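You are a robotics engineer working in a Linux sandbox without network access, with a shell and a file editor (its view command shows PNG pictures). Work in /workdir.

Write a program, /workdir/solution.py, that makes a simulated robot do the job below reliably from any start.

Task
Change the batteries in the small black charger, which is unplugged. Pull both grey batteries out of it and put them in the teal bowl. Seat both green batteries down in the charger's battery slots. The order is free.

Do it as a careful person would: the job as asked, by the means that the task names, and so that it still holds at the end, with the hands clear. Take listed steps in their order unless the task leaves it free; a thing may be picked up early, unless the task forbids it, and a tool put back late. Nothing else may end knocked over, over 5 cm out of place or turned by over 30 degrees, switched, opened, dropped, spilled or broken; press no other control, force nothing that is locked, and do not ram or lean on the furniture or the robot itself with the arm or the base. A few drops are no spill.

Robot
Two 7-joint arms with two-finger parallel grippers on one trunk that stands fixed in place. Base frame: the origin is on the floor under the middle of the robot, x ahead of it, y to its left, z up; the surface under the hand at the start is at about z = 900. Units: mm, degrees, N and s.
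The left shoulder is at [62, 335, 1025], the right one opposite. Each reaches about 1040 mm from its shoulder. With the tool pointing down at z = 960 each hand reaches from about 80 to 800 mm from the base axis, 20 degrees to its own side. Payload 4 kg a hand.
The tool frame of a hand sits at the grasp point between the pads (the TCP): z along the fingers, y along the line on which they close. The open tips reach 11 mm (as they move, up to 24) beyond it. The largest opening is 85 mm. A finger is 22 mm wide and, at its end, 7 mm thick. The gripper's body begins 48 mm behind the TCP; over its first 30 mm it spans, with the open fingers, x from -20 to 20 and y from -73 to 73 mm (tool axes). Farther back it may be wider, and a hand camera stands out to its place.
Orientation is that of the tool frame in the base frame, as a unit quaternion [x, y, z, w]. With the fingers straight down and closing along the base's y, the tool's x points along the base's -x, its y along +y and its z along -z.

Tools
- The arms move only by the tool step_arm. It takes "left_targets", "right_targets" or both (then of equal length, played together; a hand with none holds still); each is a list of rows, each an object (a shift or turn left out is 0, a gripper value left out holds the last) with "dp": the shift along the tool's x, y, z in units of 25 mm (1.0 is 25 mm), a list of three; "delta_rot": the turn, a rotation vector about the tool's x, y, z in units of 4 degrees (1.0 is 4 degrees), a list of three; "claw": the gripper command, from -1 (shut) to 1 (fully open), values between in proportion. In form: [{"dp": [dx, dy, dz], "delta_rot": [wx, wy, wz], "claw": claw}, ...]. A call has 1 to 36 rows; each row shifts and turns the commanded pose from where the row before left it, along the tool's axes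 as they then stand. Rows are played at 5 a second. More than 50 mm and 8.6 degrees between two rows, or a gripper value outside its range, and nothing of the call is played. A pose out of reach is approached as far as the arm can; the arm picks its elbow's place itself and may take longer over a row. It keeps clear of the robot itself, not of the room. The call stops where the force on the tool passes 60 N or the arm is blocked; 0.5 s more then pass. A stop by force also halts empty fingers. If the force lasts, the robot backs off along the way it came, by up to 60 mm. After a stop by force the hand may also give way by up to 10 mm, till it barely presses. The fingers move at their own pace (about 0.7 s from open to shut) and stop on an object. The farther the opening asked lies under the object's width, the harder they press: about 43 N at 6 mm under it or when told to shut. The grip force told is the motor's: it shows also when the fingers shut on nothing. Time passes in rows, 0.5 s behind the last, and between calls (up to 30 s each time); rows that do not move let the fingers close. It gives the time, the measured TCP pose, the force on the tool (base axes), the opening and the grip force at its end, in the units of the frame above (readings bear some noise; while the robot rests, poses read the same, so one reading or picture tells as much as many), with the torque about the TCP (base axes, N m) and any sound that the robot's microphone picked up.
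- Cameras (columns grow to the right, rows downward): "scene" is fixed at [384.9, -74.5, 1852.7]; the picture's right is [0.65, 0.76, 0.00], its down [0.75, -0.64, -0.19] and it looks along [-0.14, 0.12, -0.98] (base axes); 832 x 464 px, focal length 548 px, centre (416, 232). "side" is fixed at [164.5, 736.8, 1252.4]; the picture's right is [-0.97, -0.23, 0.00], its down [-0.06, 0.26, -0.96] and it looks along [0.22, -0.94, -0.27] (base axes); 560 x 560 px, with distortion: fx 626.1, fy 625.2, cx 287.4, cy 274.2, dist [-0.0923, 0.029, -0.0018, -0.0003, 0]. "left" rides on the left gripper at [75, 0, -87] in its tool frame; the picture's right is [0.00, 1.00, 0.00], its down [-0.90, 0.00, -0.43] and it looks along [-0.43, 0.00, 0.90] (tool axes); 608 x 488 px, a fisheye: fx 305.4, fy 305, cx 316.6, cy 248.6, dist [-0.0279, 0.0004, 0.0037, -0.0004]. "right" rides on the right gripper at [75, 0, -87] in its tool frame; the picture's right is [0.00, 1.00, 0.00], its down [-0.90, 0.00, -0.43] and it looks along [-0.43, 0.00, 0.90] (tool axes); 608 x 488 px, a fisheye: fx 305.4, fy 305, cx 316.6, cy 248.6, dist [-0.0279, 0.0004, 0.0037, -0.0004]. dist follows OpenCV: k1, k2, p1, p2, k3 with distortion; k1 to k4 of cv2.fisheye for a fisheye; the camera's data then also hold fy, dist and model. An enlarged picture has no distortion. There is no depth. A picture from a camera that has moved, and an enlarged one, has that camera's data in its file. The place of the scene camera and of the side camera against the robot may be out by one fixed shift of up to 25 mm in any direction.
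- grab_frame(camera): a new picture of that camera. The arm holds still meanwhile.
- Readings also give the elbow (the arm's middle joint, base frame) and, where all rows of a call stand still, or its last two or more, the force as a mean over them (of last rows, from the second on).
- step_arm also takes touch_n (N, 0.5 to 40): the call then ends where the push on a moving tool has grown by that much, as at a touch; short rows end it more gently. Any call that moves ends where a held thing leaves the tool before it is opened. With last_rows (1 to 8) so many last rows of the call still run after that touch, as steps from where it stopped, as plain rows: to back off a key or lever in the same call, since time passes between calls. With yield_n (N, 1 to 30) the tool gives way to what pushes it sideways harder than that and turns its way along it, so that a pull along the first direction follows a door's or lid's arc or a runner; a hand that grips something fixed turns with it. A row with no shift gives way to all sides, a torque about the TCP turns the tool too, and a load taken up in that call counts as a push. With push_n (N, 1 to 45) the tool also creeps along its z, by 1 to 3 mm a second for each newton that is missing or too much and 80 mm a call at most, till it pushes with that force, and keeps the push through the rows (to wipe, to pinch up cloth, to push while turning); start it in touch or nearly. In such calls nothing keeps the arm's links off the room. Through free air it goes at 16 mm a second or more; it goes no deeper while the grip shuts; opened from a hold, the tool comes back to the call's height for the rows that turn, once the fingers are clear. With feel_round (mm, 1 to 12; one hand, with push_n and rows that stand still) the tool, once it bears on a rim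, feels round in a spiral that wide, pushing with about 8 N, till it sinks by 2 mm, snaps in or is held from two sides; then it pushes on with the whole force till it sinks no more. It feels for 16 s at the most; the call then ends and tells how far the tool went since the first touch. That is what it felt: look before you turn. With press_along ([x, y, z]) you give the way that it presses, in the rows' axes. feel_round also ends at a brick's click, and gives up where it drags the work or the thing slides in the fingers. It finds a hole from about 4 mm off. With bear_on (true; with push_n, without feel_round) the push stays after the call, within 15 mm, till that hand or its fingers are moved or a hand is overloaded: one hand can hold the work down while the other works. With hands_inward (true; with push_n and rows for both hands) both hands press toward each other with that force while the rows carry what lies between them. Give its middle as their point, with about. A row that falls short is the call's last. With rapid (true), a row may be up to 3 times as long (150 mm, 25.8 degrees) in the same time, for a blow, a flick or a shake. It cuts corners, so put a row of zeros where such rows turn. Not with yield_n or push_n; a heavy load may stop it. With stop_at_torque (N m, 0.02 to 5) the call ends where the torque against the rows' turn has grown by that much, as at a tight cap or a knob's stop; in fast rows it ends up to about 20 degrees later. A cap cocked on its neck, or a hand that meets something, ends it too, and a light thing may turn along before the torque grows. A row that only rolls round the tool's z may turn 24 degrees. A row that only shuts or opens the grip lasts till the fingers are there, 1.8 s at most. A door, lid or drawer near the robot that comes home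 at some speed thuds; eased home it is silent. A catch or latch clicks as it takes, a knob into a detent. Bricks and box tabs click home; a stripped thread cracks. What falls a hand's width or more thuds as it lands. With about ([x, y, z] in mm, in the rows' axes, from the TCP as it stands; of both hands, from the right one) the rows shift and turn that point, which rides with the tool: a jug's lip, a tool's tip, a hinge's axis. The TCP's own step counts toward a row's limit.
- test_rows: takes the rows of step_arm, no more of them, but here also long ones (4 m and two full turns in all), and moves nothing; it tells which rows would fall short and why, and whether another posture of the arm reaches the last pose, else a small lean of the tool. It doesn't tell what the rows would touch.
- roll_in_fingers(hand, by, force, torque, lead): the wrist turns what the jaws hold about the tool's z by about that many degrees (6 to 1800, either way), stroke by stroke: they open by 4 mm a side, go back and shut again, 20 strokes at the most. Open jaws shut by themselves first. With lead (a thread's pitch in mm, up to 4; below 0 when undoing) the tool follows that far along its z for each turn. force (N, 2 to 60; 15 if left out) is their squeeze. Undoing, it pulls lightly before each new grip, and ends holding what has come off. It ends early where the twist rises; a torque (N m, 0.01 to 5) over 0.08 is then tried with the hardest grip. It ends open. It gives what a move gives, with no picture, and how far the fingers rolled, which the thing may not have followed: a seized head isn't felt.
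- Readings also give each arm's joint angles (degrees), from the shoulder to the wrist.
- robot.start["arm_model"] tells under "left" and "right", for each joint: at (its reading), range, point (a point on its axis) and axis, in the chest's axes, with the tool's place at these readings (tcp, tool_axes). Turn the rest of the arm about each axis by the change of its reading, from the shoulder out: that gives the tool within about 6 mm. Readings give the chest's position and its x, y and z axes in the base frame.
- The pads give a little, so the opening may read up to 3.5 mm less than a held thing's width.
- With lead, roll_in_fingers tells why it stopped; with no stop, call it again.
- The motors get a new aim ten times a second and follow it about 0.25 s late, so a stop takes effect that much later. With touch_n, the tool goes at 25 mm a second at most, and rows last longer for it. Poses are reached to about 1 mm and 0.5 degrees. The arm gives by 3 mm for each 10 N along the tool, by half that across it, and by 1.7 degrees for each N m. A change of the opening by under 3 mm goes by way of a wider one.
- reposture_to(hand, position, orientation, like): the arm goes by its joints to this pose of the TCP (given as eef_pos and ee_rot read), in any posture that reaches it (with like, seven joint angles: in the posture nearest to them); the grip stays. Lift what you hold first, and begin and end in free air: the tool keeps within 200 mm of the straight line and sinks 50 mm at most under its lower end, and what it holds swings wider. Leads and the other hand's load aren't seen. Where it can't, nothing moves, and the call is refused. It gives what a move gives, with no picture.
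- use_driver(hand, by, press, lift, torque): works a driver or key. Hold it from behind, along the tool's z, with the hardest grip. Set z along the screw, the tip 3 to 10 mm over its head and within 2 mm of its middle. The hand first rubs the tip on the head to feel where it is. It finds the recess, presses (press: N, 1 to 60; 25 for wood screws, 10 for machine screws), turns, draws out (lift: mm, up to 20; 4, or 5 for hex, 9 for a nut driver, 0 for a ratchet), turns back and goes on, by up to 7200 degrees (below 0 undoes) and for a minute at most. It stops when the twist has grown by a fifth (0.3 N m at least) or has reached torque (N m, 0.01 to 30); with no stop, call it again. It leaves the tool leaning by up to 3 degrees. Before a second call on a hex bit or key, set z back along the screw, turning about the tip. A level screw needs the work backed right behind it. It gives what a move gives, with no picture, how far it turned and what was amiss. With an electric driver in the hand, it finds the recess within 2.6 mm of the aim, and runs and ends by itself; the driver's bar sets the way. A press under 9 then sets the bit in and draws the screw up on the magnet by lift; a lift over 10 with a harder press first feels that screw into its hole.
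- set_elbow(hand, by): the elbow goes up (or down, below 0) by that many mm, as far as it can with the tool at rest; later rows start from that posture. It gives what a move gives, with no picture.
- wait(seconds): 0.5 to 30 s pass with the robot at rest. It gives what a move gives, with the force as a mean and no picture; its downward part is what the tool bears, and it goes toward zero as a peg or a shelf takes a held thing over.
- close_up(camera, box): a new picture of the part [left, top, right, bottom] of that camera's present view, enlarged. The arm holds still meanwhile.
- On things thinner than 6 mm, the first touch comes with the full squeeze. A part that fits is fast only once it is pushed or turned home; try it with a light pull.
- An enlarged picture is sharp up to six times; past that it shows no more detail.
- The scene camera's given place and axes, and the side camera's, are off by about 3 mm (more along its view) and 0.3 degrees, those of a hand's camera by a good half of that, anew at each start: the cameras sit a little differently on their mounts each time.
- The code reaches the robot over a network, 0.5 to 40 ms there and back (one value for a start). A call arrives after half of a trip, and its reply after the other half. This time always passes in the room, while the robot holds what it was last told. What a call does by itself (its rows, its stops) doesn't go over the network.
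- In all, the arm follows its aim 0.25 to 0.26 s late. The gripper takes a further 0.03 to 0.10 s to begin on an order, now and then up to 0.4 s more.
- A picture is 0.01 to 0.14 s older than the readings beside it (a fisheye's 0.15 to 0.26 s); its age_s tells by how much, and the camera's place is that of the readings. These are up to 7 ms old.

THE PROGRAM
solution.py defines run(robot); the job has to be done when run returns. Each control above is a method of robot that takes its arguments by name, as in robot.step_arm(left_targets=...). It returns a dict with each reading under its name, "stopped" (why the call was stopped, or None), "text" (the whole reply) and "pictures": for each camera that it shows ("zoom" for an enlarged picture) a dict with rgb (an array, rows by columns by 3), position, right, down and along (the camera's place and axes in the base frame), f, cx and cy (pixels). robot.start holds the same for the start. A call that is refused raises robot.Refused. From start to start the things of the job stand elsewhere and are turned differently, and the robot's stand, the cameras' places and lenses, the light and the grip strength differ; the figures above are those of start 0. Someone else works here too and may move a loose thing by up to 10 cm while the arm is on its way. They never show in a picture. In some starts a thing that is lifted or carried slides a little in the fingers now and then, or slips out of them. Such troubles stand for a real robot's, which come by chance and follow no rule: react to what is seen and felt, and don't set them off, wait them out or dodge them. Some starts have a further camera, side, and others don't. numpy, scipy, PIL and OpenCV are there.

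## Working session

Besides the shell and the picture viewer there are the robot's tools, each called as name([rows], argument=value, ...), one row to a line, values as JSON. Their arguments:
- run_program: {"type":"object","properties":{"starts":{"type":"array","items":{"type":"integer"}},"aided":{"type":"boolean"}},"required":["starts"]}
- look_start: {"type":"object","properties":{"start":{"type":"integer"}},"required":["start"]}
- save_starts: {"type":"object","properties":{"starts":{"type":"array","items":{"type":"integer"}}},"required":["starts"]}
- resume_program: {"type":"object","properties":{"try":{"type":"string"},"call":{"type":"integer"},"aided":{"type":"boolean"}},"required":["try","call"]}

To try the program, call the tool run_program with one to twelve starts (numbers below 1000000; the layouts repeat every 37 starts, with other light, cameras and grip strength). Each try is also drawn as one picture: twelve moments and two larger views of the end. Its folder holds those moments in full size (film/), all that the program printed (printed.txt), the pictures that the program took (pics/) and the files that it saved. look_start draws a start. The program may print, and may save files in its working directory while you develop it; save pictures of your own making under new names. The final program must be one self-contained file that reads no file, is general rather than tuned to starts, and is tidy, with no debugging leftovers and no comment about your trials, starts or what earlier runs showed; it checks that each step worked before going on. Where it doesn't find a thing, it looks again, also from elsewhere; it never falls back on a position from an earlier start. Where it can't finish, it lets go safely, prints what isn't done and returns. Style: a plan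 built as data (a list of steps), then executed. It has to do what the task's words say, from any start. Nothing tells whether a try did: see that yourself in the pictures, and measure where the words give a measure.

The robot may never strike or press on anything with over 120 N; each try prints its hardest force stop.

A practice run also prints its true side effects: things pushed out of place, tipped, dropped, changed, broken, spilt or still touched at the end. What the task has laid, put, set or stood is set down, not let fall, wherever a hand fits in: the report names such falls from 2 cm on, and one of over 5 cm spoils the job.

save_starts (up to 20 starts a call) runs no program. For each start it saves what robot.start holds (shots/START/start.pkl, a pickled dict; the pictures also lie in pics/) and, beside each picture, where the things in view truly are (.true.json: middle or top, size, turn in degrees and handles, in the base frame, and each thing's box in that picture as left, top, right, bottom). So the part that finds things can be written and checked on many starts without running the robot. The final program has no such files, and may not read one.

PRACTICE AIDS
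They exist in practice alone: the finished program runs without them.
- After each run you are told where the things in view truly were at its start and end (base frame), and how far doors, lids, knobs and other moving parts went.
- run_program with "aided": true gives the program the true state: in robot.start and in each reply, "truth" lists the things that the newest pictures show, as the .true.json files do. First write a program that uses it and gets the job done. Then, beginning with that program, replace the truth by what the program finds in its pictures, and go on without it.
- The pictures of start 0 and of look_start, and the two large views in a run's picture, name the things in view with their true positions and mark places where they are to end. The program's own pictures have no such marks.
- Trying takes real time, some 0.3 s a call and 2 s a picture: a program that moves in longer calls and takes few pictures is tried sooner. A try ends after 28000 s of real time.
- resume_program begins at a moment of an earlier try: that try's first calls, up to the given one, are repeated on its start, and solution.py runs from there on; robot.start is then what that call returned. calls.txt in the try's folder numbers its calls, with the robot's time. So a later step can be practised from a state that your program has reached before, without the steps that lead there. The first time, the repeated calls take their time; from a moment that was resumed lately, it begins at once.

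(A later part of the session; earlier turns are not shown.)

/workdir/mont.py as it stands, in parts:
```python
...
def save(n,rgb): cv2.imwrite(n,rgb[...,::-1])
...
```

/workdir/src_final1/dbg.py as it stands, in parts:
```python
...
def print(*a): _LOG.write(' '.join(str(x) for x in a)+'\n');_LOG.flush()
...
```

run_program(starts=[229,251,226,225,239,252,222,234,242,247,256,258])

```text
start 229: the program ran to its end; ended at 259 s after 149 calls; force stops 0; side effects: none; picture: runs/030_start229/film.png
truly, at the start (base frame, mm): spent battery middle [537.0, 18.0, 932.0], turned 90.0 degrees; teal baby bowl middle [347.0, -69.0, 921.0], turned 128.0 degrees; spent battery middle [536.0, 42.0, 932.0], turned 90.0 degrees; rechargeable battery middle [324.0, 322.0, 907.0], turned 90.0 degrees; battery charger bay top [537.0, 30.0, 921.0], turned -90.0 degrees; rechargeable battery middle [558.0, 136.0, 907.0], turned 90.0 degrees; iron heat dial middle [590.0, 285.0, 979.0], turned to 0.0 degrees (shut 0.0, open 270.0); empty drink can middle [350.0, -270.0, 957.0], turned 90.0 degrees; iron middle [590.0, 300.0, 976.0], turned -90.0 degrees; battery charger middle [530.0, 30.0, 916.0], turned -90.0 degrees; battery charger right contact spring middle [565.0, 17.0, 928.0], slid to 0.9 (shut 0.0, open 4.0); battery charger left contact spring middle [565.0, 43.0, 928.0], slid to 0.9 (shut 0.0, open 4.0); battery charger cord middle [624.0, 14.0, 922.0]; face flannel middle [553.0, 499.0, 901.0]; nappy unit top drawer middle [442.0, 254.0, 758.0], slid to 0.0 (shut 0.0, open 400.0); can crusher lever middle [538.0, -450.0, 1153.0], turned to 50.0 degrees (shut -8.0, open 50.0)
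truly, at the end (base frame, mm): spent battery middle [347.0, -83.0, 911.0], turned 90.0 degrees; teal baby bowl middle [347.0, -69.0, 921.0], turned 127.0 degrees; spent battery middle [348.0, -50.0, 911.0], turned 90.0 degrees; rechargeable battery middle [535.0, 19.0, 931.0], turned -90.0 degrees; battery charger bay top [535.0, 31.0, 921.0], turned -90.0 degrees; rechargeable battery middle [535.0, 42.0, 931.0], turned -90.0 degrees; empty drink can middle [350.0, -270.0, 957.0], turned 90.0 degrees; can crusher lever middle [538.0, -450.0, 1153.0], turned to 50.0 degrees (shut -8.0, open 50.0); face flannel middle [553.0, 499.0, 901.0]; iron heat dial middle [590.0, 285.0, 979.0], turned to 0.0 degrees (shut 0.0, open 270.0); iron middle [590.0, 300.0, 976.0], turned -90.0 degrees; dog unit drawer middle [441.0, -321.0, 756.0], slid to 0.0 (shut 0.0, open 400.0)
truly, parts that move: iron heat dial turns from 0 (shut) to 270 (open) degrees: 0 at the start, 0 to 0 on the way, 0 at the end; battery charger right contact spring slides from 0 (shut) to 4 (open) mm: 0.9 at the start, -0 to 1.4 on the way, 1.4 at the end; battery charger left contact spring slides from 0 (shut) to 4 (open) mm: 0.9 at the start, -0 to 1.4 on the way, 1.3 at the end; nappy unit top drawer slides from 0 (shut) to 400 (open) mm: 0 at the start, 0 to 0 on the way, 0 at the end; can crusher lever turns from -8 (shut) to 50 (open) degrees: 50 at the start, 50 to 50 on the way, 50 at the end; dog unit drawer slides from 0 (shut) to 400 (open) mm: 0 at the start, 0 to 0 on the way, 0 at the end; nappy unit second drawer slides from 0 (shut) to 400 (open) mm: 0 at the start, 0 to 0 on the way, 0 at the end

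start 251: the program ran to its end; ended at 280 s after 158 calls; force stops 0; side effects: none; picture: runs/030_start251/film.png
truly, at the start (base frame, mm): spent battery middle [587.0, -32.0, 932.0], turned 90.0 degrees; teal baby bowl middle [351.0, -152.0, 921.0], turned 175.0 degrees; spent battery middle [587.0, -8.0, 932.0], turned 90.0 degrees; rechargeable battery middle [318.0, 137.0, 907.0], turned 90.0 degrees; battery charger bay top [587.0, -20.0, 921.0], turned -90.0 degrees; rechargeable battery middle [630.0, 54.0, 907.0], turned 90.0 degrees; empty drink can middle [400.0, -320.0, 957.0], turned 90.0 degrees; can crusher lever middle [588.0, -500.0, 1153.0], turned to 50.0 degrees (shut -8.0, open 50.0); battery charger middle [580.0, -20.0, 916.0], turned -90.0 degrees; battery charger right contact spring middle [615.0, -33.0, 928.0], slid to 0.9 (shut 0.0, open 4.0); battery charger left contact spring middle [615.0, -7.0, 928.0], slid to 0.9 (shut 0.0, open 4.0); battery charger cord middle [674.0, -36.0, 922.0]; iron heat dial middle [640.0, 235.0, 979.0], turned to 0.0 degrees (shut 0.0, open 270.0); dog unit drawer middle [491.0, -371.0, 756.0], slid to 0.0 (shut 0.0, open 400.0); iron middle [640.0, 250.0, 976.0], turned -90.0 degrees
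truly, at the end (base frame, mm): spent battery middle [348.0, -168.0, 911.0], turned 90.0 degrees; teal baby bowl middle [351.0, -152.0, 921.0], turned 175.0 degrees; spent battery middle [352.0, -140.0, 911.0], turned 90.0 degrees; rechargeable battery middle [586.0, -32.0, 931.0], turned -90.0 degrees; battery charger bay top [586.0, -19.0, 921.0], turned -90.0 degrees; rechargeable battery middle [585.0, -7.0, 931.0], turned -89.0 degrees; empty drink can middle [400.0, -320.0, 957.0], turned 90.0 degrees; can crusher lever middle [588.0, -500.0, 1153.0], turned to 50.0 degrees (shut -8.0, open 50.0); hand brush middle [360.0, 810.0, 939.0], turned -90.0 degrees; face flannel middle [604.0, 449.0, 901.0]
truly, parts that move: can crusher lever turns from -8 (shut) to 50 (open) degrees: 50 at the start, 50 to 50 on the way, 50 at the end; battery charger right contact spring slides from 0 (shut) to 4 (open) mm: 0.9 at the start, -0 to 1.4 on the way, 1.4 at the end; battery charger left contact spring slides from 0 (shut) to 4 (open) mm: 0.9 at the start, -0 to 1.4 on the way, 1.4 at the end; iron heat dial turns from 0 (shut) to 270 (open) degrees: 0 at the start, 0 to 0 on the way, 0 at the end; dog unit drawer slides from 0 (shut) to 400 (open) mm: 0 at the start, 0 to 0 on the way, 0 at the end; nappy unit top drawer slides from 0 (shut) to 400 (open) mm: 0 at the start, 0 to 0 on the way, 0 at the end; nappy unit second drawer slides from 0 (shut) to 400 (open) mm: 0 at the start, 0 to 0 on the way, 0 at the end

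start 226: the program ran to its end; ended at 252 s after 146 calls; force stops 0; side effects: none; picture: runs/030_start226/film.png
truly, at the start (base frame, mm): spent battery middle [537.0, 18.0, 932.0], turned 90.0 degrees; teal baby bowl middle [580.0, -117.0, 921.0], turned 43.0 degrees; spent battery middle [537.0, 42.0, 932.0], turned 90.0 degrees; rechargeable battery middle [438.0, 203.0, 907.0], turned 90.0 degrees; battery charger bay top [537.0, 30.0, 921.0], turned -90.0 degrees; rechargeable battery middle [517.0, 131.0, 907.0], turned 90.0 degrees; empty drink can middle [350.0, -270.0, 957.0], turned 90.0 degrees; battery charger middle [530.0, 30.0, 916.0], turned -90.0 degrees; battery charger right contact spring middle [565.0, 17.0, 928.0], slid to 0.9 (shut 0.0, open 4.0); battery charger left contact spring middle [565.0, 43.0, 928.0], slid to 0.9 (shut 0.0, open 4.0); iron heat dial middle [590.0, 285.0, 979.0], turned to 0.0 degrees (shut 0.0, open 270.0); battery charger cord middle [624.0, 14.0, 922.0]; iron middle [590.0, 300.0, 976.0], turned -90.0 degrees; can crusher lever middle [538.0, -450.0, 1153.0], turned to 50.0 degrees (shut -8.0, open 50.0); battery charger plug middle [710.0, 30.0, 921.0], turned -90.0 degrees; nappy unit top drawer middle [442.0, 254.0, 758.0], slid to 0.0 (shut 0.0, open 400.0)
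truly, at the end (base frame, mm): spent battery middle [577.0, -135.0, 911.0], turned 90.0 degrees; teal baby bowl middle [580.0, -117.0, 921.0], turned 43.0 degrees; spent battery middle [576.0, -107.0, 911.0], turned 90.0 degrees; rechargeable battery middle [535.0, 18.0, 931.0], turned -90.0 degrees; battery charger bay top [536.0, 30.0, 921.0], turned -90.0 degrees; rechargeable battery middle [536.0, 40.0, 931.0], turned -90.0 degrees; empty drink can middle [350.0, -270.0, 957.0], turned 90.0 degrees; can crusher lever middle [538.0, -450.0, 1153.0], turned to 50.0 degrees (shut -8.0, open 50.0); face flannel middle [554.0, 499.0, 901.0]; iron heat dial middle [590.0, 285.0, 979.0], turned to 0.0 degrees (shut 0.0, open 270.0); iron middle [590.0, 300.0, 976.0], turned -90.0 degrees; dog unit drawer middle [441.0, -321.0, 756.0], slid to 0.0 (shut 0.0, open 400.0)
truly, parts that move: battery charger right contact spring slides from 0 (shut) to 4 (open) mm: 0.9 at the start, -0 to 1.4 on the way, 1.4 at the end; battery charger left contact spring slides from 0 (shut) to 4 (open) mm: 0.9 at the start, -0 to 1.5 on the way, 1.4 at the end; iron heat dial turns from 0 (shut) to 270 (open) degrees: 0 at the start, 0 to 0 on the way, 0 at the end; can crusher lever turns from -8 (shut) to 50 (open) degrees: 50 at the start, 50 to 50 on the way, 50 at the end; nappy unit top drawer slides from 0 (shut) to 400 (open) mm: 0 at the start, 0 to 0 on the way, 0 at the end; dog unit drawer slides from 0 (shut) to 400 (open) mm: 0 at the start, 0 to 0 on the way, 0 at the end

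start 225: the program ran to its end; ended at 278 s after 152 calls; force stops 0; side effects: none; picture: runs/030_start225/film.png
truly, at the start (base frame, mm): spent battery middle [587.0, 68.0, 932.0], turned 90.0 degrees; teal baby bowl middle [646.0, -205.0, 921.0], turned -165.0 degrees; spent battery middle [587.0, 92.0, 932.0], turned 90.0 degrees; rechargeable battery middle [497.0, 154.0, 907.0], turned 90.0 degrees; battery charger bay top [587.0, 80.0, 921.0], turned -90.0 degrees; rechargeable battery middle [537.0, 273.0, 907.0], turned 90.0 degrees; empty drink can middle [400.0, -220.0, 957.0], turned 90.0 degrees; can crusher lever middle [588.0, -400.0, 1153.0], turned to 50.0 degrees (shut -8.0, open 50.0); iron heat dial middle [640.0, 335.0, 979.0], turned to 0.0 degrees (shut 0.0, open 270.0); battery charger middle [580.0, 80.0, 916.0], turned -90.0 degrees; battery charger left contact spring middle [615.0, 93.0, 928.0], slid to 0.9 (shut 0.0, open 4.0); battery charger right contact spring middle [615.0, 67.0, 928.0], slid to 0.9 (shut 0.0, open 4.0); iron middle [640.0, 350.0, 976.0], turned -90.0 degrees; battery charger cord middle [674.0, 64.0, 922.0]; battery charger plug middle [760.0, 80.0, 921.0], turned -90.0 degrees
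truly, at the end (base frame, mm): spent battery middle [641.0, -219.0, 911.0], turned 75.0 degrees; teal baby bowl middle [646.0, -205.0, 921.0], turned -165.0 degrees; spent battery middle [649.0, -189.0, 911.0], turned 75.0 degrees; rechargeable battery middle [586.0, 93.0, 931.0], turned -90.0 degrees; battery charger bay top [586.0, 81.0, 921.0], turned -90.0 degrees; rechargeable battery middle [586.0, 69.0, 931.0], turned -90.0 degrees; empty drink can middle [400.0, -220.0, 957.0], turned 90.0 degrees; can crusher lever middle [588.0, -400.0, 1153.0], turned to 50.0 degrees (shut -8.0, open 50.0); iron heat dial middle [640.0, 335.0, 979.0], turned to 0.0 degrees (shut 0.0, open 270.0); face flannel middle [604.0, 549.0, 901.0]; iron middle [640.0, 350.0, 976.0], turned -90.0 degrees
truly, parts that move: can crusher lever turns from -8 (shut) to 50 (open) degrees: 50 at the start, 50 to 50 on the way, 50 at the end; iron heat dial turns from 0 (shut) to 270 (open) degrees: 0 at the start, 0 to 0 on the way, 0 at the end; battery charger left contact spring slides from 0 (shut) to 4 (open) mm: 0.9 at the start, -0 to 1.4 on the way, 1.4 at the end; battery charger right contact spring slides from 0 (shut) to 4 (open) mm: 0.9 at the start, -0 to 1.4 on the way, 1.4 at the end; nappy unit top drawer slides from 0 (shut) to 400 (open) mm: 0 at the start, 0 to 0 on the way, 0 at the end; dog unit drawer slides from 0 (shut) to 400 (open) mm: 0 at the start, 0 to 0 on the way, 0 at the end; nappy unit second drawer slides from 0 (shut) to 400 (open) mm: 0 at the start, 0 to 0 on the way, 0 at the end

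start 239: the program ran to its end; ended at 263 s after 153 calls; force stops 0; side effects: none; picture: runs/030_start239/film.png
truly, at the start (base frame, mm): spent battery middle [537.0, 18.0, 932.0], turned 90.0 degrees; teal baby bowl middle [396.0, -106.0, 921.0], turned -113.0 degrees; spent battery middle [537.0, 42.0, 932.0], turned 90.0 degrees; rechargeable battery middle [246.0, 342.0, 907.0], turned 90.0 degrees; battery charger bay top [537.0, 30.0, 921.0], turned -90.0 degrees; rechargeable battery middle [472.0, 114.0, 907.0], turned 90.0 degrees; iron heat dial middle [590.0, 285.0, 979.0], turned to 0.0 degrees (shut 0.0, open 270.0); empty drink can middle [350.0, -270.0, 957.0], turned 90.0 degrees; iron middle [590.0, 300.0, 976.0], turned -90.0 degrees; battery charger middle [530.0, 30.0, 916.0], turned -90.0 degrees; battery charger right contact spring middle [565.0, 17.0, 928.0], slid to 0.9 (shut 0.0, open 4.0); battery charger left contact spring middle [565.0, 43.0, 928.0], slid to 0.9 (shut 0.0, open 4.0); face flannel middle [554.0, 499.0, 901.0]; nappy unit top drawer middle [442.0, 254.0, 758.0], slid to 0.0 (shut 0.0, open 400.0); battery charger cord middle [624.0, 14.0, 922.0]; can crusher lever middle [538.0, -450.0, 1153.0], turned to 50.0 degrees (shut -8.0, open 50.0)
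truly, at the end (base frame, mm): spent battery middle [394.0, -94.0, 911.0], turned 90.0 degrees; teal baby bowl middle [396.0, -106.0, 921.0], turned -113.0 degrees; spent battery middle [395.0, -122.0, 911.0], turned 91.0 degrees; rechargeable battery middle [534.0, 43.0, 931.0], turned -90.0 degrees; battery charger bay top [534.0, 30.0, 921.0], turned -90.0 degrees; rechargeable battery middle [534.0, 18.0, 931.0], turned -90.0 degrees; empty drink can middle [350.0, -270.0, 957.0], turned 90.0 degrees; can crusher lever middle [538.0, -450.0, 1153.0], turned to 50.0 degrees (shut -8.0, open 50.0); face flannel middle [554.0, 499.0, 901.0]; iron heat dial middle [590.0, 285.0, 979.0], turned to 0.0 degrees (shut 0.0, open 270.0); iron middle [590.0, 300.0, 976.0], turned -90.0 degrees; dog unit drawer middle [441.0, -321.0, 756.0], slid to 0.0 (shut 0.0, open 400.0); hand brush middle [310.0, 860.0, 939.0], turned -90.0 degrees
truly, parts that move: iron heat dial turns from 0 (shut) to 270 (open) degrees: 0 at the start, 0 to 0 on the way, 0 at the end; battery charger right contact spring slides from 0 (shut) to 4 (open) mm: 0.9 at the start, -0 to 1.4 on the way, 1.4 at the end; battery charger left contact spring slides from 0 (shut) to 4 (open) mm: 0.9 at the start, -0 to 1.4 on the way, 1.3 at the end; nappy unit top drawer slides from 0 (shut) to 400 (open) mm: 0 at the start, 0 to 0 on the way, 0 at the end; can crusher lever turns from -8 (shut) to 50 (open) degrees: 50 at the start, 50 to 50 on the way, 50 at the end; dog unit drawer slides from 0 (shut) to 400 (open) mm: 0 at the start, 0 to 0 on the way, 0 at the end; nappy unit second drawer slides from 0 (shut) to 400 (open) mm: 0 at the start, 0 to 0 on the way, 0 at the end
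seat a green battery in the left slot: the hand met something on its way to the battery

start 252: the program ran to its end; ended at 259 s after 140 calls; force stops 0; side effects: none; picture: runs/030_start252/film.png
truly, at the start (base frame, mm): spent battery middle [537.0, 68.0, 932.0], turned 90.0 degrees; teal baby bowl middle [351.0, -81.0, 921.0], turned -2.0 degrees; spent battery middle [536.0, 92.0, 932.0], turned 90.0 degrees; rechargeable battery middle [360.0, 378.0, 907.0], turned 90.0 degrees; battery charger bay top [537.0, 80.0, 921.0], turned -90.0 degrees; rechargeable battery middle [405.0, 73.0, 907.0], turned 90.0 degrees; iron heat dial middle [590.0, 335.0, 979.0], turned to 0.0 degrees (shut 0.0, open 270.0); battery charger right contact spring middle [565.0, 67.0, 928.0], slid to 0.9 (shut 0.0, open 4.0); empty drink can middle [350.0, -220.0, 957.0], turned 90.0 degrees; battery charger middle [530.0, 80.0, 916.0], turned -90.0 degrees; battery charger left contact spring middle [565.0, 93.0, 928.0], slid to 0.9 (shut 0.0, open 4.0); iron middle [590.0, 350.0, 976.0], turned -90.0 degrees; battery charger cord middle [624.0, 64.0, 922.0]; can crusher lever middle [538.0, -400.0, 1153.0], turned to 50.0 degrees (shut -8.0, open 50.0); battery charger plug middle [710.0, 80.0, 921.0], turned -90.0 degrees; nappy unit top drawer middle [442.0, 304.0, 758.0], slid to 0.0 (shut 0.0, open 400.0)
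truly, at the end (base frame, mm): spent battery middle [350.0, -67.0, 911.0], turned 90.0 degrees; teal baby bowl middle [351.0, -81.0, 921.0], turned -2.0 degrees; spent battery middle [346.0, -93.0, 911.0], turned 91.0 degrees; rechargeable battery middle [533.0, 67.0, 931.0], turned -90.0 degrees; battery charger bay top [533.0, 79.0, 921.0], turned -90.0 degrees; rechargeable battery middle [533.0, 93.0, 931.0], turned -90.0 degrees; can crusher lever middle [538.0, -400.0, 1153.0], turned to 50.0 degrees (shut -8.0, open 50.0); empty drink can middle [350.0, -220.0, 957.0], turned 90.0 degrees; iron heat dial middle [590.0, 335.0, 979.0], turned to 0.0 degrees (shut 0.0, open 270.0); iron middle [590.0, 350.0, 976.0], turned -90.0 degrees; face flannel middle [553.0, 549.0, 901.0]; nappy unit top drawer middle [442.0, 304.0, 758.0], slid to 0.0 (shut 0.0, open 400.0)
truly, parts that move: iron heat dial turns from 0 (shut) to 270 (open) degrees: 0 at the start, 0 to 0 on the way, 0 at the end; battery charger right contact spring slides from 0 (shut) to 4 (open) mm: 0.9 at the start, -0 to 1.4 on the way, 1.4 at the end; battery charger left contact spring slides from 0 (shut) to 4 (open) mm: 0.9 at the start, -0 to 1.4 on the way, 1.4 at the end; can crusher lever turns from -8 (shut) to 50 (open) degrees: 50 at the start, 50 to 50 on the way, 50 at the end; nappy unit top drawer slides from 0 (shut) to 400 (open) mm: 0 at the start, 0 to 0 on the way, 0 at the end; dog unit drawer slides from 0 (shut) to 400 (open) mm: 0 at the start, 0 to 0 on the way, 0 at the end; nappy unit second drawer slides from 0 (shut) to 400 (open) mm: 0 at the start, 0 to 0 on the way, 0 at the end

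start 222: the program ran to its end; ended at 273 s after 148 calls; force stops 0; side effects: none; picture: runs/030_start222/film.png
truly, at the start (base frame, mm): spent battery middle [587.0, 18.0, 932.0], turned 90.0 degrees; teal baby bowl middle [340.0, -133.0, 921.0], turned -40.0 degrees; spent battery middle [587.0, 42.0, 932.0], turned 90.0 degrees; rechargeable battery middle [342.0, 225.0, 907.0], turned 90.0 degrees; battery charger bay top [587.0, 30.0, 921.0], turned -90.0 degrees; rechargeable battery middle [456.0, 219.0, 907.0], turned 90.0 degrees; empty drink can middle [400.0, -270.0, 957.0], turned 90.0 degrees; battery charger right contact spring middle [615.0, 17.0, 928.0], slid to 0.9 (shut 0.0, open 4.0); battery charger middle [580.0, 30.0, 916.0], turned -90.0 degrees; battery charger left contact spring middle [615.0, 43.0, 928.0], slid to 0.9 (shut 0.0, open 4.0); iron heat dial middle [640.0, 285.0, 979.0], turned to 0.0 degrees (shut 0.0, open 270.0); battery charger cord middle [674.0, 14.0, 922.0]; can crusher lever middle [588.0, -450.0, 1153.0], turned to 50.0 degrees (shut -8.0, open 50.0); iron middle [640.0, 300.0, 976.0], turned -90.0 degrees; battery charger plug middle [760.0, 30.0, 921.0], turned -90.0 degrees; dog unit drawer middle [491.0, -321.0, 756.0], slid to 0.0 (shut 0.0, open 400.0)
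truly, at the end (base frame, mm): spent battery middle [339.0, -151.0, 911.0], turned 89.0 degrees; teal baby bowl middle [340.0, -133.0, 921.0], turned -40.0 degrees; spent battery middle [340.0, -123.0, 911.0], turned 90.0 degrees; rechargeable battery middle [584.0, 15.0, 931.0], turned -89.0 degrees; battery charger bay top [584.0, 26.0, 921.0], turned -89.0 degrees; rechargeable battery middle [583.0, 38.0, 931.0], turned -89.0 degrees; empty drink can middle [400.0, -270.0, 957.0], turned 90.0 degrees; can crusher lever middle [588.0, -450.0, 1153.0], turned to 50.0 degrees (shut -8.0, open 50.0); face flannel middle [604.0, 499.0, 901.0]; iron heat dial middle [640.0, 285.0, 979.0], turned to 0.0 degrees (shut 0.0, open 270.0)
truly, parts that move: battery charger right contact spring slides from 0 (shut) to 4 (open) mm: 0.9 at the start, -0 to 1.4 on the way, 1.4 at the end; battery charger left contact spring slides from 0 (shut) to 4 (open) mm: 0.9 at the start, -0 to 1.5 on the way, 1.4 at the end; iron heat dial turns from 0 (shut) to 270 (open) degrees: 0 at the start, 0 to 0 on the way, 0 at the end; can crusher lever turns from -8 (shut) to 50 (open) degrees: 50 at the start, 50 to 50 on the way, 50 at the end; dog unit drawer slides from 0 (shut) to 400 (open) mm: 0 at the start, 0 to 0 on the way, 0 at the end; nappy unit top drawer slides from 0 (shut) to 400 (open) mm: 0 at the start, 0 to 0 on the way, 0 at the end; nappy unit second drawer slides from 0 (shut) to 400 (open) mm: 0 at the start, 0 to 0 on the way, 0 at the end

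start 234: the program ran to its end; ended at 254 s after 141 calls; force stops 0; side effects: none; picture: runs/030_start234/film.png
truly, at the start (base frame, mm): spent battery middle [637.0, 68.0, 932.0], turned 90.0 degrees; teal baby bowl middle [412.0, -88.0, 921.0], turned 89.0 degrees; spent battery middle [637.0, 92.0, 932.0], turned 90.0 degrees; rechargeable battery middle [369.0, 279.0, 907.0], turned 90.0 degrees; battery charger bay top [637.0, 80.0, 921.0], turned -90.0 degrees; rechargeable battery middle [484.0, 62.0, 907.0], turned 90.0 degrees; empty drink can middle [450.0, -220.0, 957.0], turned 90.0 degrees; battery charger middle [630.0, 80.0, 916.0], turned -90.0 degrees; battery charger right contact spring middle [665.0, 67.0, 928.0], slid to 0.9 (shut 0.0, open 4.0); can crusher lever middle [638.0, -400.0, 1153.0], turned to 50.0 degrees (shut -8.0, open 50.0); battery charger left contact spring middle [665.0, 93.0, 928.0], slid to 0.9 (shut 0.0, open 4.0); battery charger cord middle [724.0, 64.0, 922.0]; dog unit drawer middle [541.0, -271.0, 756.0], slid to 0.0 (shut 0.0, open 400.0)
truly, at the end (base frame, mm): spent battery middle [409.0, -105.0, 911.0], turned 91.0 degrees; teal baby bowl middle [412.0, -88.0, 921.0], turned 89.0 degrees; spent battery middle [413.0, -76.0, 911.0], turned 90.0 degrees; rechargeable battery middle [632.0, 69.0, 931.0], turned -90.0 degrees; battery charger bay top [633.0, 80.0, 921.0], turned -90.0 degrees; rechargeable battery middle [632.0, 92.0, 931.0], turned -90.0 degrees; empty drink can middle [450.0, -220.0, 957.0], turned 90.0 degrees; can crusher lever middle [638.0, -400.0, 1153.0], turned to 50.0 degrees (shut -8.0, open 50.0)
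truly, parts that move: battery charger right contact spring slides from 0 (shut) to 4 (open) mm: 0.9 at the start, -0 to 1.4 on the way, 1.4 at the end; can crusher lever turns from -8 (shut) to 50 (open) degrees: 50 at the start, 50 to 50 on the way, 50 at the end; battery charger left contact spring slides from 0 (shut) to 4 (open) mm: 0.9 at the start, -0 to 1.4 on the way, 1.3 at the end; dog unit drawer slides from 0 (shut) to 400 (open) mm: 0 at the start, 0 to 0 on the way, 0 at the end; iron heat dial turns from 0 (shut) to 270 (open) degrees: 0 at the start, 0 to 0 on the way, 0 at the end; nappy unit top drawer slides from 0 (shut) to 400 (open) mm: 0 at the start, 0 to 0 on the way, 0 at the end; nappy unit second drawer slides from 0 (shut) to 400 (open) mm: 0 at the start, 0 to 0 on the way, 0 at the end

start 242: the program ran to its end; ended at 246 s after 136 calls; force stops 0; side effects: none; picture: runs/030_start242/film.png
truly, at the start (base frame, mm): spent battery middle [637.0, 18.0, 932.0], turned 90.0 degrees; teal baby bowl middle [405.0, 75.0, 921.0], turned -3.0 degrees; spent battery middle [636.0, 42.0, 932.0], turned 90.0 degrees; rechargeable battery middle [368.0, 177.0, 907.0], turned 90.0 degrees; battery charger bay top [637.0, 30.0, 921.0], turned -90.0 degrees; rechargeable battery middle [540.0, 223.0, 907.0], turned 90.0 degrees; empty drink can middle [450.0, -270.0, 957.0], turned 90.0 degrees; battery charger middle [630.0, 30.0, 916.0], turned -90.0 degrees; battery charger right contact spring middle [665.0, 17.0, 928.0], slid to 0.9 (shut 0.0, open 4.0); battery charger left contact spring middle [665.0, 43.0, 928.0], slid to 0.9 (shut 0.0, open 4.0); can crusher lever middle [638.0, -450.0, 1153.0], turned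 to 50.0 degrees (shut -8.0, open 50.0); battery charger cord middle [724.0, 15.0, 922.0]; dog unit drawer middle [541.0, -321.0, 756.0], slid to 0.0 (shut 0.0, open 400.0)
truly, at the end (base frame, mm): spent battery middle [403.0, 60.0, 911.0], turned 90.0 degrees; teal baby bowl middle [405.0, 75.0, 921.0], turned -3.0 degrees; spent battery middle [408.0, 87.0, 911.0], turned 90.0 degrees; rechargeable battery middle [631.0, 17.0, 931.0], turned -89.0 degrees; battery charger bay top [631.0, 29.0, 921.0], turned -89.0 degrees; rechargeable battery middle [631.0, 41.0, 931.0], turned -89.0 degrees; empty drink can middle [450.0, -270.0, 957.0], turned 90.0 degrees; can crusher lever middle [638.0, -450.0, 1153.0], turned to 50.0 degrees (shut -8.0, open 50.0)
truly, parts that move: battery charger right contact spring slides from 0 (shut) to 4 (open) mm: 0.9 at the start, -0 to 1.4 on the way, 1.4 at the end; battery charger left contact spring slides from 0 (shut) to 4 (open) mm: 0.9 at the start, -0 to 1.4 on the way, 1.3 at the end; can crusher lever turns from -8 (shut) to 50 (open) degrees: 50 at the start, 50 to 50 on the way, 50 at the end; dog unit drawer slides from 0 (shut) to 400 (open) mm: 0 at the start, 0 to 0 on the way, 0 at the end; iron heat dial turns from 0 (shut) to 270 (open) degrees: 0 at the start, 0 to 0 on the way, 0 at the end; nappy unit top drawer slides from 0 (shut) to 400 (open) mm: 0 at the start, 0 to 0 on the way, 0 at the end; nappy unit second drawer slides from 0 (shut) to 400 (open) mm: 0 at the start, 0 to 0 on the way, 0 at the end

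start 247: the program ran to its end; ended at 261 s after 143 calls; force stops 0; side effects: none; picture: runs/030_start247/film.png
truly, at the start (base frame, mm): spent battery middle [587.0, 18.0, 932.0], turned 90.0 degrees; teal baby bowl middle [553.0, -191.0, 921.0], turned -139.0 degrees; spent battery middle [587.0, 42.0, 932.0], turned 90.0 degrees; rechargeable battery middle [447.0, 315.0, 907.0], turned 90.0 degrees; battery charger bay top [587.0, 30.0, 921.0], turned -90.0 degrees; rechargeable battery middle [361.0, 26.0, 907.0], turned 90.0 degrees; empty drink can middle [400.0, -270.0, 957.0], turned 90.0 degrees; iron heat dial middle [640.0, 285.0, 979.0], turned to 0.0 degrees (shut 0.0, open 270.0); iron middle [640.0, 300.0, 976.0], turned -90.0 degrees; battery charger left contact spring middle [615.0, 43.0, 928.0], slid to 0.9 (shut 0.0, open 4.0); battery charger middle [580.0, 30.0, 916.0], turned -90.0 degrees; battery charger right contact spring middle [615.0, 17.0, 928.0], slid to 0.9 (shut 0.0, open 4.0); can crusher lever middle [588.0, -450.0, 1153.0], turned to 50.0 degrees (shut -8.0, open 50.0); battery charger cord middle [674.0, 14.0, 922.0]; nappy unit top drawer middle [492.0, 254.0, 758.0], slid to 0.0 (shut 0.0, open 400.0); face flannel middle [604.0, 499.0, 901.0]
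truly, at the end (base frame, mm): spent battery middle [554.0, -170.0, 911.0], turned 87.0 degrees; teal baby bowl middle [553.0, -191.0, 921.0], turned -139.0 degrees; spent battery middle [551.0, -202.0, 911.0], turned 90.0 degrees; rechargeable battery middle [584.0, 39.0, 931.0], turned -90.0 degrees; battery charger bay top [584.0, 28.0, 921.0], turned -90.0 degrees; rechargeable battery middle [584.0, 16.0, 931.0], turned -90.0 degrees; empty drink can middle [400.0, -270.0, 957.0], turned 90.0 degrees; can crusher lever middle [588.0, -450.0, 1153.0], turned to 50.0 degrees (shut -8.0, open 50.0); face flannel middle [604.0, 499.0, 901.0]; iron heat dial middle [640.0, 285.0, 979.0], turned to 0.0 degrees (shut 0.0, open 270.0); iron middle [640.0, 300.0, 976.0], turned -90.0 degrees
truly, parts that move: iron heat dial turns from 0 (shut) to 270 (open) degrees: 0 at the start, 0 to 0 on the way, 0 at the end; battery charger left contact spring slides from 0 (shut) to 4 (open) mm: 0.9 at the start, -0 to 1.4 on the way, 1.4 at the end; battery charger right contact spring slides from 0 (shut) to 4 (open) mm: 0.9 at the start, -0 to 1.4 on the way, 1.4 at the end; can crusher lever turns from -8 (shut) to 50 (open) degrees: 50 at the start, 50 to 50 on the way, 50 at the end; nappy unit top drawer slides from 0 (shut) to 400 (open) mm: 0 at the start, 0 to 0 on the way, 0 at the end; dog unit drawer slides from 0 (shut) to 400 (open) mm: 0 at the start, 0 to 0 on the way, 0 at the end; nappy unit second drawer slides from 0 (shut) to 400 (open) mm: 0 at the start, 0 to 0 on the way, 0 at the end

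start 256: the program ran to its end; ended at 254 s after 145 calls; force stops 0; side effects: none; picture: runs/030_start256/film.png
truly, at the start (base frame, mm): spent battery middle [637.0, -32.0, 932.0], turned 90.0 degrees; teal baby bowl middle [717.0, -287.0, 921.0], turned -108.0 degrees; spent battery middle [637.0, -8.0, 932.0], turned 90.0 degrees; rechargeable battery middle [438.0, 318.0, 907.0], turned 90.0 degrees; battery charger bay top [637.0, -20.0, 921.0], turned -90.0 degrees; rechargeable battery middle [401.0, -216.0, 907.0], turned 90.0 degrees; empty drink can middle [450.0, -320.0, 957.0], turned 90.0 degrees; iron heat dial middle [690.0, 235.0, 979.0], turned to 0.0 degrees (shut 0.0, open 270.0); iron middle [690.0, 250.0, 976.0], turned -90.0 degrees; battery charger middle [630.0, -20.0, 916.0], turned -90.0 degrees; battery charger right contact spring middle [665.0, -33.0, 928.0], slid to 0.9 (shut 0.0, open 4.0); battery charger left contact spring middle [665.0, -7.0, 928.0], slid to 0.9 (shut 0.0, open 4.0); can crusher lever middle [638.0, -500.0, 1153.0], turned to 50.0 degrees (shut -8.0, open 50.0); battery charger cord middle [724.0, -36.0, 922.0]; face flannel middle [654.0, 449.0, 901.0]; dog unit drawer middle [541.0, -371.0, 756.0], slid to 0.0 (shut 0.0, open 400.0)
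truly, at the end (base frame, mm): spent battery middle [714.0, -301.0, 911.0], turned 76.0 degrees; teal baby bowl middle [717.0, -287.0, 921.0], turned -108.0 degrees; spent battery middle [720.0, -272.0, 911.0], turned 75.0 degrees; rechargeable battery middle [635.0, -11.0, 931.0], turned -89.0 degrees; battery charger bay top [636.0, -23.0, 921.0], turned -89.0 degrees; rechargeable battery middle [636.0, -34.0, 931.0], turned -89.0 degrees; empty drink can middle [450.0, -320.0, 957.0], turned 90.0 degrees; can crusher lever middle [638.0, -500.0, 1153.0], turned to 50.0 degrees (shut -8.0, open 50.0); hand brush middle [410.0, 810.0, 939.0], turned -90.0 degrees
truly, parts that move: iron heat dial turns from 0 (shut) to 270 (open) degrees: 0 at the start, 0 to 0 on the way, 0 at the end; battery charger right contact spring slides from 0 (shut) to 4 (open) mm: 0.9 at the start, -0 to 1.4 on the way, 1.4 at the end; battery charger left contact spring slides from 0 (shut) to 4 (open) mm: 0.9 at the start, -0 to 1.4 on the way, 1.4 at the end; can crusher lever turns from -8 (shut) to 50 (open) degrees: 50 at the start, 50 to 50 on the way, 50 at the end; dog unit drawer slides from 0 (shut) to 400 (open) mm: 0 at the start, 0 to 0 on the way, 0 at the end; nappy unit top drawer slides from 0 (shut) to 400 (open) mm: 0 at the start, 0 to 0 on the way, 0 at the end; nappy unit second drawer slides from 0 (shut) to 400 (open) mm: 0 at the start, 0 to 0 on the way, 0 at the end

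start 258: the program ran to its end; ended at 260 s after 140 calls; force stops 0; side effects: none; picture: runs/030_start258/film.png
truly, at the start (base frame, mm): spent battery middle [587.0, 18.0, 932.0], turned 90.0 degrees; teal baby bowl middle [623.0, -125.0, 921.0], turned -117.0 degrees; spent battery middle [587.0, 42.0, 932.0], turned 90.0 degrees; rechargeable battery middle [358.0, 334.0, 907.0], turned 90.0 degrees; battery charger bay top [587.0, 30.0, 921.0], turned -90.0 degrees; rechargeable battery middle [402.0, -13.0, 907.0], turned 90.0 degrees; empty drink can middle [400.0, -270.0, 957.0], turned 90.0 degrees; battery charger right contact spring middle [615.0, 17.0, 928.0], slid to 0.9 (shut 0.0, open 4.0); battery charger middle [580.0, 30.0, 916.0], turned -90.0 degrees; battery charger left contact spring middle [615.0, 43.0, 928.0], slid to 0.9 (shut 0.0, open 4.0); battery charger cord middle [674.0, 14.0, 922.0]; can crusher lever middle [588.0, -450.0, 1153.0], turned to 50.0 degrees (shut -8.0, open 50.0); battery charger plug middle [760.0, 30.0, 921.0], turned -90.0 degrees; iron heat dial middle [640.0, 285.0, 979.0], turned to 0.0 degrees (shut 0.0, open 270.0); iron middle [640.0, 300.0, 976.0], turned -90.0 degrees; dog unit drawer middle [491.0, -321.0, 756.0], slid to 0.0 (shut 0.0, open 400.0)
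truly, at the end (base frame, mm): spent battery middle [622.0, -139.0, 911.0], turned 90.0 degrees; teal baby bowl middle [623.0, -125.0, 921.0], turned -117.0 degrees; spent battery middle [621.0, -109.0, 911.0], turned 90.0 degrees; rechargeable battery middle [581.0, 15.0, 931.0], turned -89.0 degrees; battery charger bay top [581.0, 27.0, 921.0], turned -89.0 degrees; rechargeable battery middle [581.0, 38.0, 931.0], turned -89.0 degrees; empty drink can middle [400.0, -270.0, 957.0], turned 90.0 degrees; can crusher lever middle [588.0, -450.0, 1153.0], turned to 50.0 degrees (shut -8.0, open 50.0); face flannel middle [604.0, 499.0, 901.0]; iron heat dial middle [640.0, 285.0, 979.0], turned to 0.0 degrees (shut 0.0, open 270.0)
truly, parts that move: battery charger right contact spring slides from 0 (shut) to 4 (open) mm: 0.9 at the start, -0 to 1.4 on the way, 1.4 at the end; battery charger left contact spring slides from 0 (shut) to 4 (open) mm: 0.9 at the start, -0 to 1.4 on the way, 1.3 at the end; can crusher lever turns from -8 (shut) to 50 (open) degrees: 50 at the start, 50 to 50 on the way, 50 at the end; iron heat dial turns from 0 (shut) to 270 (open) degrees: 0 at the start, 0 to 0 on the way, 0 at the end; dog unit drawer slides from 0 (shut) to 400 (open) mm: 0 at the start, 0 to 0 on the way, 0 at the end; nappy unit top drawer slides from 0 (shut) to 400 (open) mm: 0 at the start, 0 to 0 on the way, 0 at the end; nappy unit second drawer slides from 0 (shut) to 400 (open) mm: 0 at the start, 0 to 0 on the way, 0 at the end
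```

```bash
cd /workdir && md5sum solution.py && wc -l solution.py && python3 -m py_compile solution.py && echo compiles; grep -nE "open\(|imwrite|imread|pickle|truth|\.save\(|debug|DEBUG" solution.py; ls runs | tail -14; ls runs/030_start239; cat runs/030_start239/printed.txt
```

```text
23e85f92adbd487de869147293968064  solution.py
1429 solution.py
compiles
029_start89
029_start91
030_start222
030_start225
030_start226
030_start229
030_start234
030_start239
030_start242
030_start247
030_start251
030_start252
030_start256
030_start258
calls.txt
film
film.png
pics
printed.txt
solution.py
seat a green battery in the left slot: the hand met something on its way to the battery
```

View /workdir/runs/030_start239/film.png

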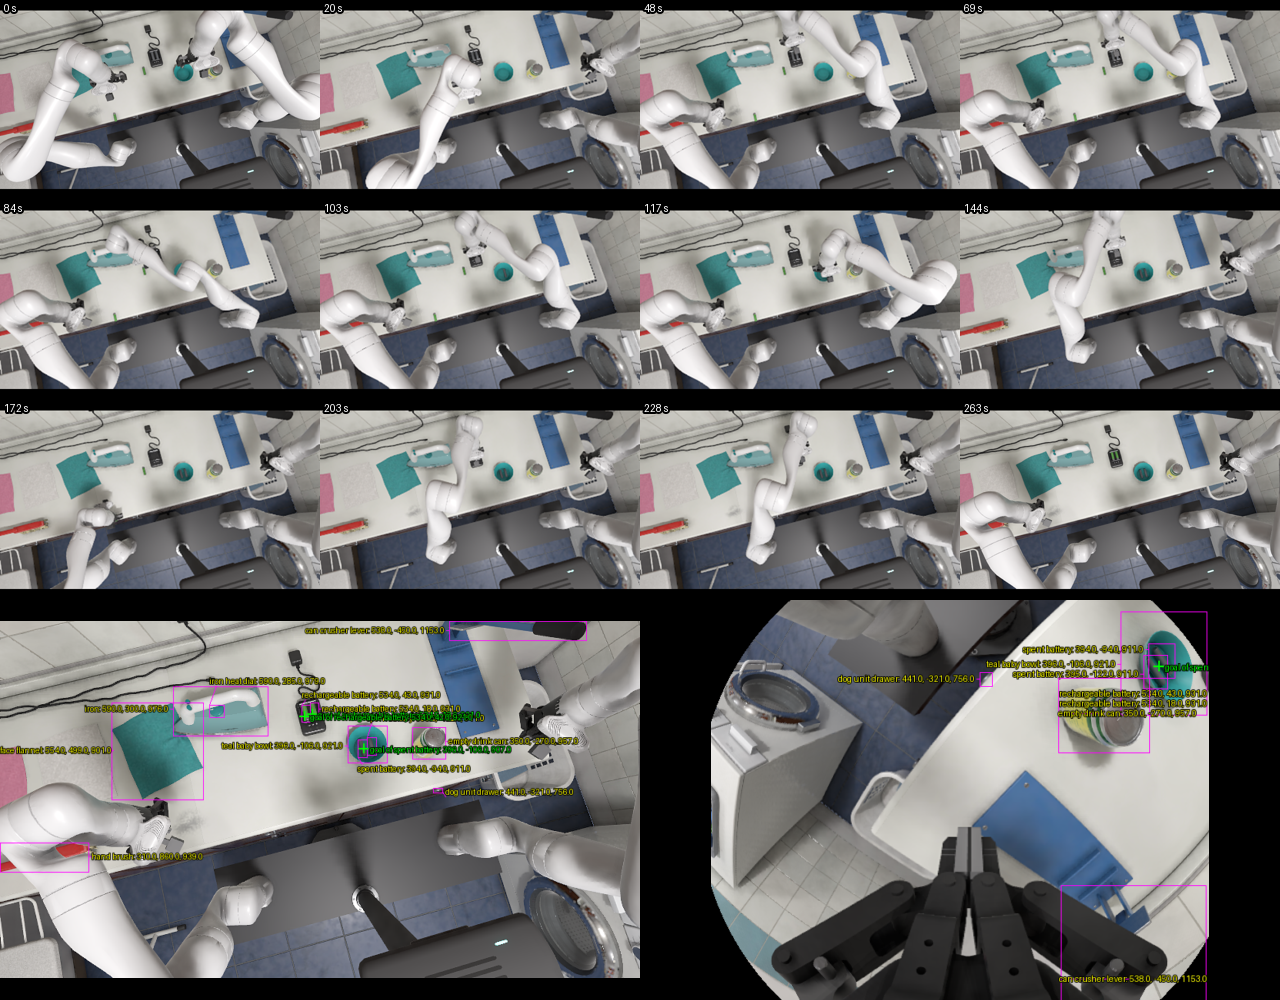

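```bash
cd /workdir && cmp runs/030_start239/solution.py solution.py && echo same; wc -l runs/030_start239/calls.txt; cut -c1-220 runs/030_start239/calls.txt | awk 'NR>0' | sed -n 1,400p | grep -n -iE "stop|touch" | head -40; grep -n "met something" -B25 -A8 solution.py | sed -n 1,120p; ls runs/030_start239/pics | grep png | tr '\n' ' '
```

```text
same
153 runs/030_start239/calls.txt
1056-        for _ in range(3):
1057-            battery = self.find_battery(kind)
1058-            way = self.choose_grip(battery)
1059-            if kind == "green" and way.detail.hold is not None:
1060-                self.calibrate(way.hand)
1061-            self.take(battery, way)
1062-            if self.grip.hold is not None:
1063-                return
1064-            self.put_aside(battery)
1065-        raise Setback(f"the {kind} battery cannot be brought into a good grip")
1066-
1067-    def take(self, battery, way):
1068-        hand, grip = way.hand, way.detail
1069-        self.use(hand)
1070-        self.failed_grips.append(way.pose)
1071-        self.travel(backed(way.pose, 38.0), grip.opening)
1072-        # A grey battery is hard to tell from the hand's shadow, and needs no exact grip.
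1073-        seen = self.see_battery(battery, 15.0, battery.plus) if battery.kind == "green" else battery
1074-        if seen is None or level_distance(seen.middle, battery.middle) > 10.0 or abs(seen.plus @ battery.plus) < 0.97:
1075-            raise Setback(f"the {battery.kind} battery has moved")
1076-        twist = wrap(2.0 * (bearing(seen.plus) - bearing(battery.plus))) / 2.0
1077-        pose = swung(shifted(way.pose, seen.middle - battery.middle), seen.middle, UP, twist)
1078-        hand.settle(backed(pose, 38.0))
1079-        touched = hand.move(shifted(hand.aim, pose.p - hand.pose.p), stride=5.0, rest=1, touch=4.0)
1080-        if touched and np.linalg.norm(hand.pose.p - pose.p) > (3.0 if self.counter.under(seen.middle) is None else 9.0):
1081:            raise Setback("the hand met something on its way to the battery")
1082-        if grip.hold is not None:
1083-            grip.hold.middle[2] += (pose.p - hand.pose.p) @ pose.R[:, 2]
1084-        hand.grip(0.0)
1085-        self.grip, self.taken_with = grip, pose.R
1086-        self.counter.forget(seen)
1087-        hand.move(backed(hand.aim, 25.0), stride=8.0, rest=1)
1088-        self.check_grip()
1089-        self.failed_grips.pop()
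--
1127-            side = heading(yaw + across)
1128-            spot = bowl + BATTERY_RADIUS * UP + 12.0 * side
1129-            upright = holding(spot, attitude(yaw, hold.pitch), hold)
1130-            pose = holding(spot, hand.leaned_to_reach(raised(upright, 85.0)).R, hold)
1131-            lean = np.degrees(np.arccos(-pose.R[2, 2]))
1132-            if lean < 27.0 and hand.can_reach(pose) and hand.can_reach(raised(pose, 70.0)):
1133-                gap = self.counter.clearance([pose, raised(pose, 40.0)], 20.0, but=(bowl, *self.counter.loose))
1134-                turning = abs(wrap(yaw - bearing(self.counter.charger.along)))
1135-                cost = tightness(gap - 8.0) + 0.3 * angle_between(pose.R, upright.R) + 0.04 * turning
1136-                yield Way(cost + 45.0 * (side @ self.taken_side), hand, pose, side)
1137-
1138-    def put_in_bowl(self):
1139-        hand = self.hand
1140-        for _ in range(4):
1141-            known = self.counter.bowl
1142-            _, _, pose, side = cheapest(self.ways_into_bowl(hand, self.grip.hold), "the bowl")
1143-            self.travel(raised(pose, 62.0))
1144-            if not self.see_bowl():
1145-                self.find_bowl()
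1146-            if level_distance(known, self.counter.bowl) < 8.0:
1147-                break
1148-        else:
1149-            raise Setback("the bowl does not stay in its place")
1150-        pose, self.taken_side = shifted(pose, self.counter.bowl - known), side
1151-        if hand.move(raised(pose, 55.0), raised(pose, 20.0), stride=5.0, touch=4.0):
1152:            raise Setback("the hand met something on its way into the bowl")
1153-        hand.feel(-26.0 * UP, 3.0)
1154-        self.check_grip()
1155-        self.release()
1156-        hand.move(raised(hand.aim, 30.0))
1157-
1158-    # The charger
1159-
1160-    def choose_pull(self, slots, kind):
000_left.png 000_right.png 000_scene.png 000_side.png 005_left.png 010_left.png 012_left.png 015_left.png 018_right.png 021_right.png 023_right.png 025_right.png 028_zoom.png 030_zoom.png 033_zoom.png 035_zoom.png 038_zoom.png 041_zoom.png 043_zoom.png 053_zoom.png 056_right.png 065_zoom.png 068_zoom.png 076_zoom.png 079_right.png 087_right.png 089_zoom.png 093_zoom.png 095_zoom.png 098_zoom.png 100_zoom.png 102_zoom.png 105_zoom.png 107_zoom.png 113_zoom.png 115_zoom.png 124_zoom.png 127_zoom.png 137_zoom.png 146_zoom.png 148_zoom.png 155_zoom.png 158_zoom.png 166_zoom.png 175_zoom.png 179_right.png 181_zoom.png 
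```

```bash
cd /workdir && for d in runs/030_start*; do echo "$d: $(cat $d/printed.txt | tr '\n' '|')"; done; cut -c1-160 runs/030_start239/calls.txt | sed -n 60,130p
```

```text
runs/030_start222: 
runs/030_start225: 
runs/030_start226: 
runs/030_start229: 
runs/030_start234: 
runs/030_start239: seat a green battery in the left slot: the hand met something on its way to the battery|
runs/030_start242: 
runs/030_start247: 
runs/030_start251: 
runs/030_start252: 
runs/030_start256: 
runs/030_start258: 
60 113.9 s step_arm
61 113.9 s close_up
62 117.3 s step_arm
63 117.3 s grab_frame
64 120.1 s step_arm
65 123.4 s step_arm
66 124.9 s step_arm
67 126.5 s step_arm
68 127.2 s step_arm
69 128.7 s step_arm
70 128.8 s grab_frame
71 130.3 s step_arm
72 130.3 s close_up
73 133.9 s step_arm
74 136.7 s step_arm
75 136.8 s close_up
76 139.5 s step_arm
77 139.5 s close_up
78 143.5 s step_arm
79 143.6 s close_up
80 145.3 s step_arm
81 145.3 s close_up
82 149.1 s step_arm
83 149.1 s close_up
84 153.2 s step_arm
85 153.2 s close_up
86 155.3 s step_arm
87 155.3 s close_up
88 156.4 s step_arm
89 159.0 s step_arm
90 160.3 s step_arm
91 163.1 s step_arm
92 163.1 s close_up
93 164.9 s step_arm
94 164.9 s close_up
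95 166.1 s step_arm
96 167.0 s step_arm
97 167.9 s step_arm
98 170.3 s step_arm
99 171.8 s step_arm
100 173.3 s step_arm
101 179.3 s step_arm
102 179.3 s close_up
103 181.6 s step_arm
104 181.6 s close_up
105 183.0 s step_arm
106 183.9 s step_arm
107 184.8 s step_arm
108 187.5 s step_arm
109 189.4 s step_arm
110 191.0 s step_arm
111 192.5 s step_arm
112 193.9 s step_arm
113 193.9 s close_up
114 196.0 s step_arm
115 198.8 s step_arm
116 199.8 s step_arm
117 200.7 s step_arm
118 203.2 s step_arm
119 204.2 s step_arm
120 205.9 s step_arm
121 206.0 s close_up
122 212.5 s step_arm
123 212.5 s close_up
124 213.7 s step_arm
125 216.0 s step_arm
126 217.7 s step_arm
127 219.3 s step_arm
128 225.3 s step_arm
129 225.3 s close_up
130 227.5 s step_arm
```

```bash
cd /workdir && python3 -c "
from PIL import Image
ims=[Image.open(f'runs/030_start239/pics/{n}_zoom.png').convert('RGB') for n in ('105','107','113','115')]
ims=[i.resize((int(i.width*330/i.height),330)) for i in ims]
W=sum(i.width for i in ims)
o=Image.new('RGB',(W,330));x=0
for i in ims: o.paste(i,(x,0)); x+=i.width
o.save('/tmp/touch239.png'); print(o.size)
"; ls runs/030_start239/film
```

```text
(1320, 330)
00_0s.png
01_20s.png
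02_48s.png
03_69s.png
04_84s.png
05_103s.png
06_117s.png
07_144s.png
08_172s.png
09_203s.png
10_228s.png
11_263s.png
```

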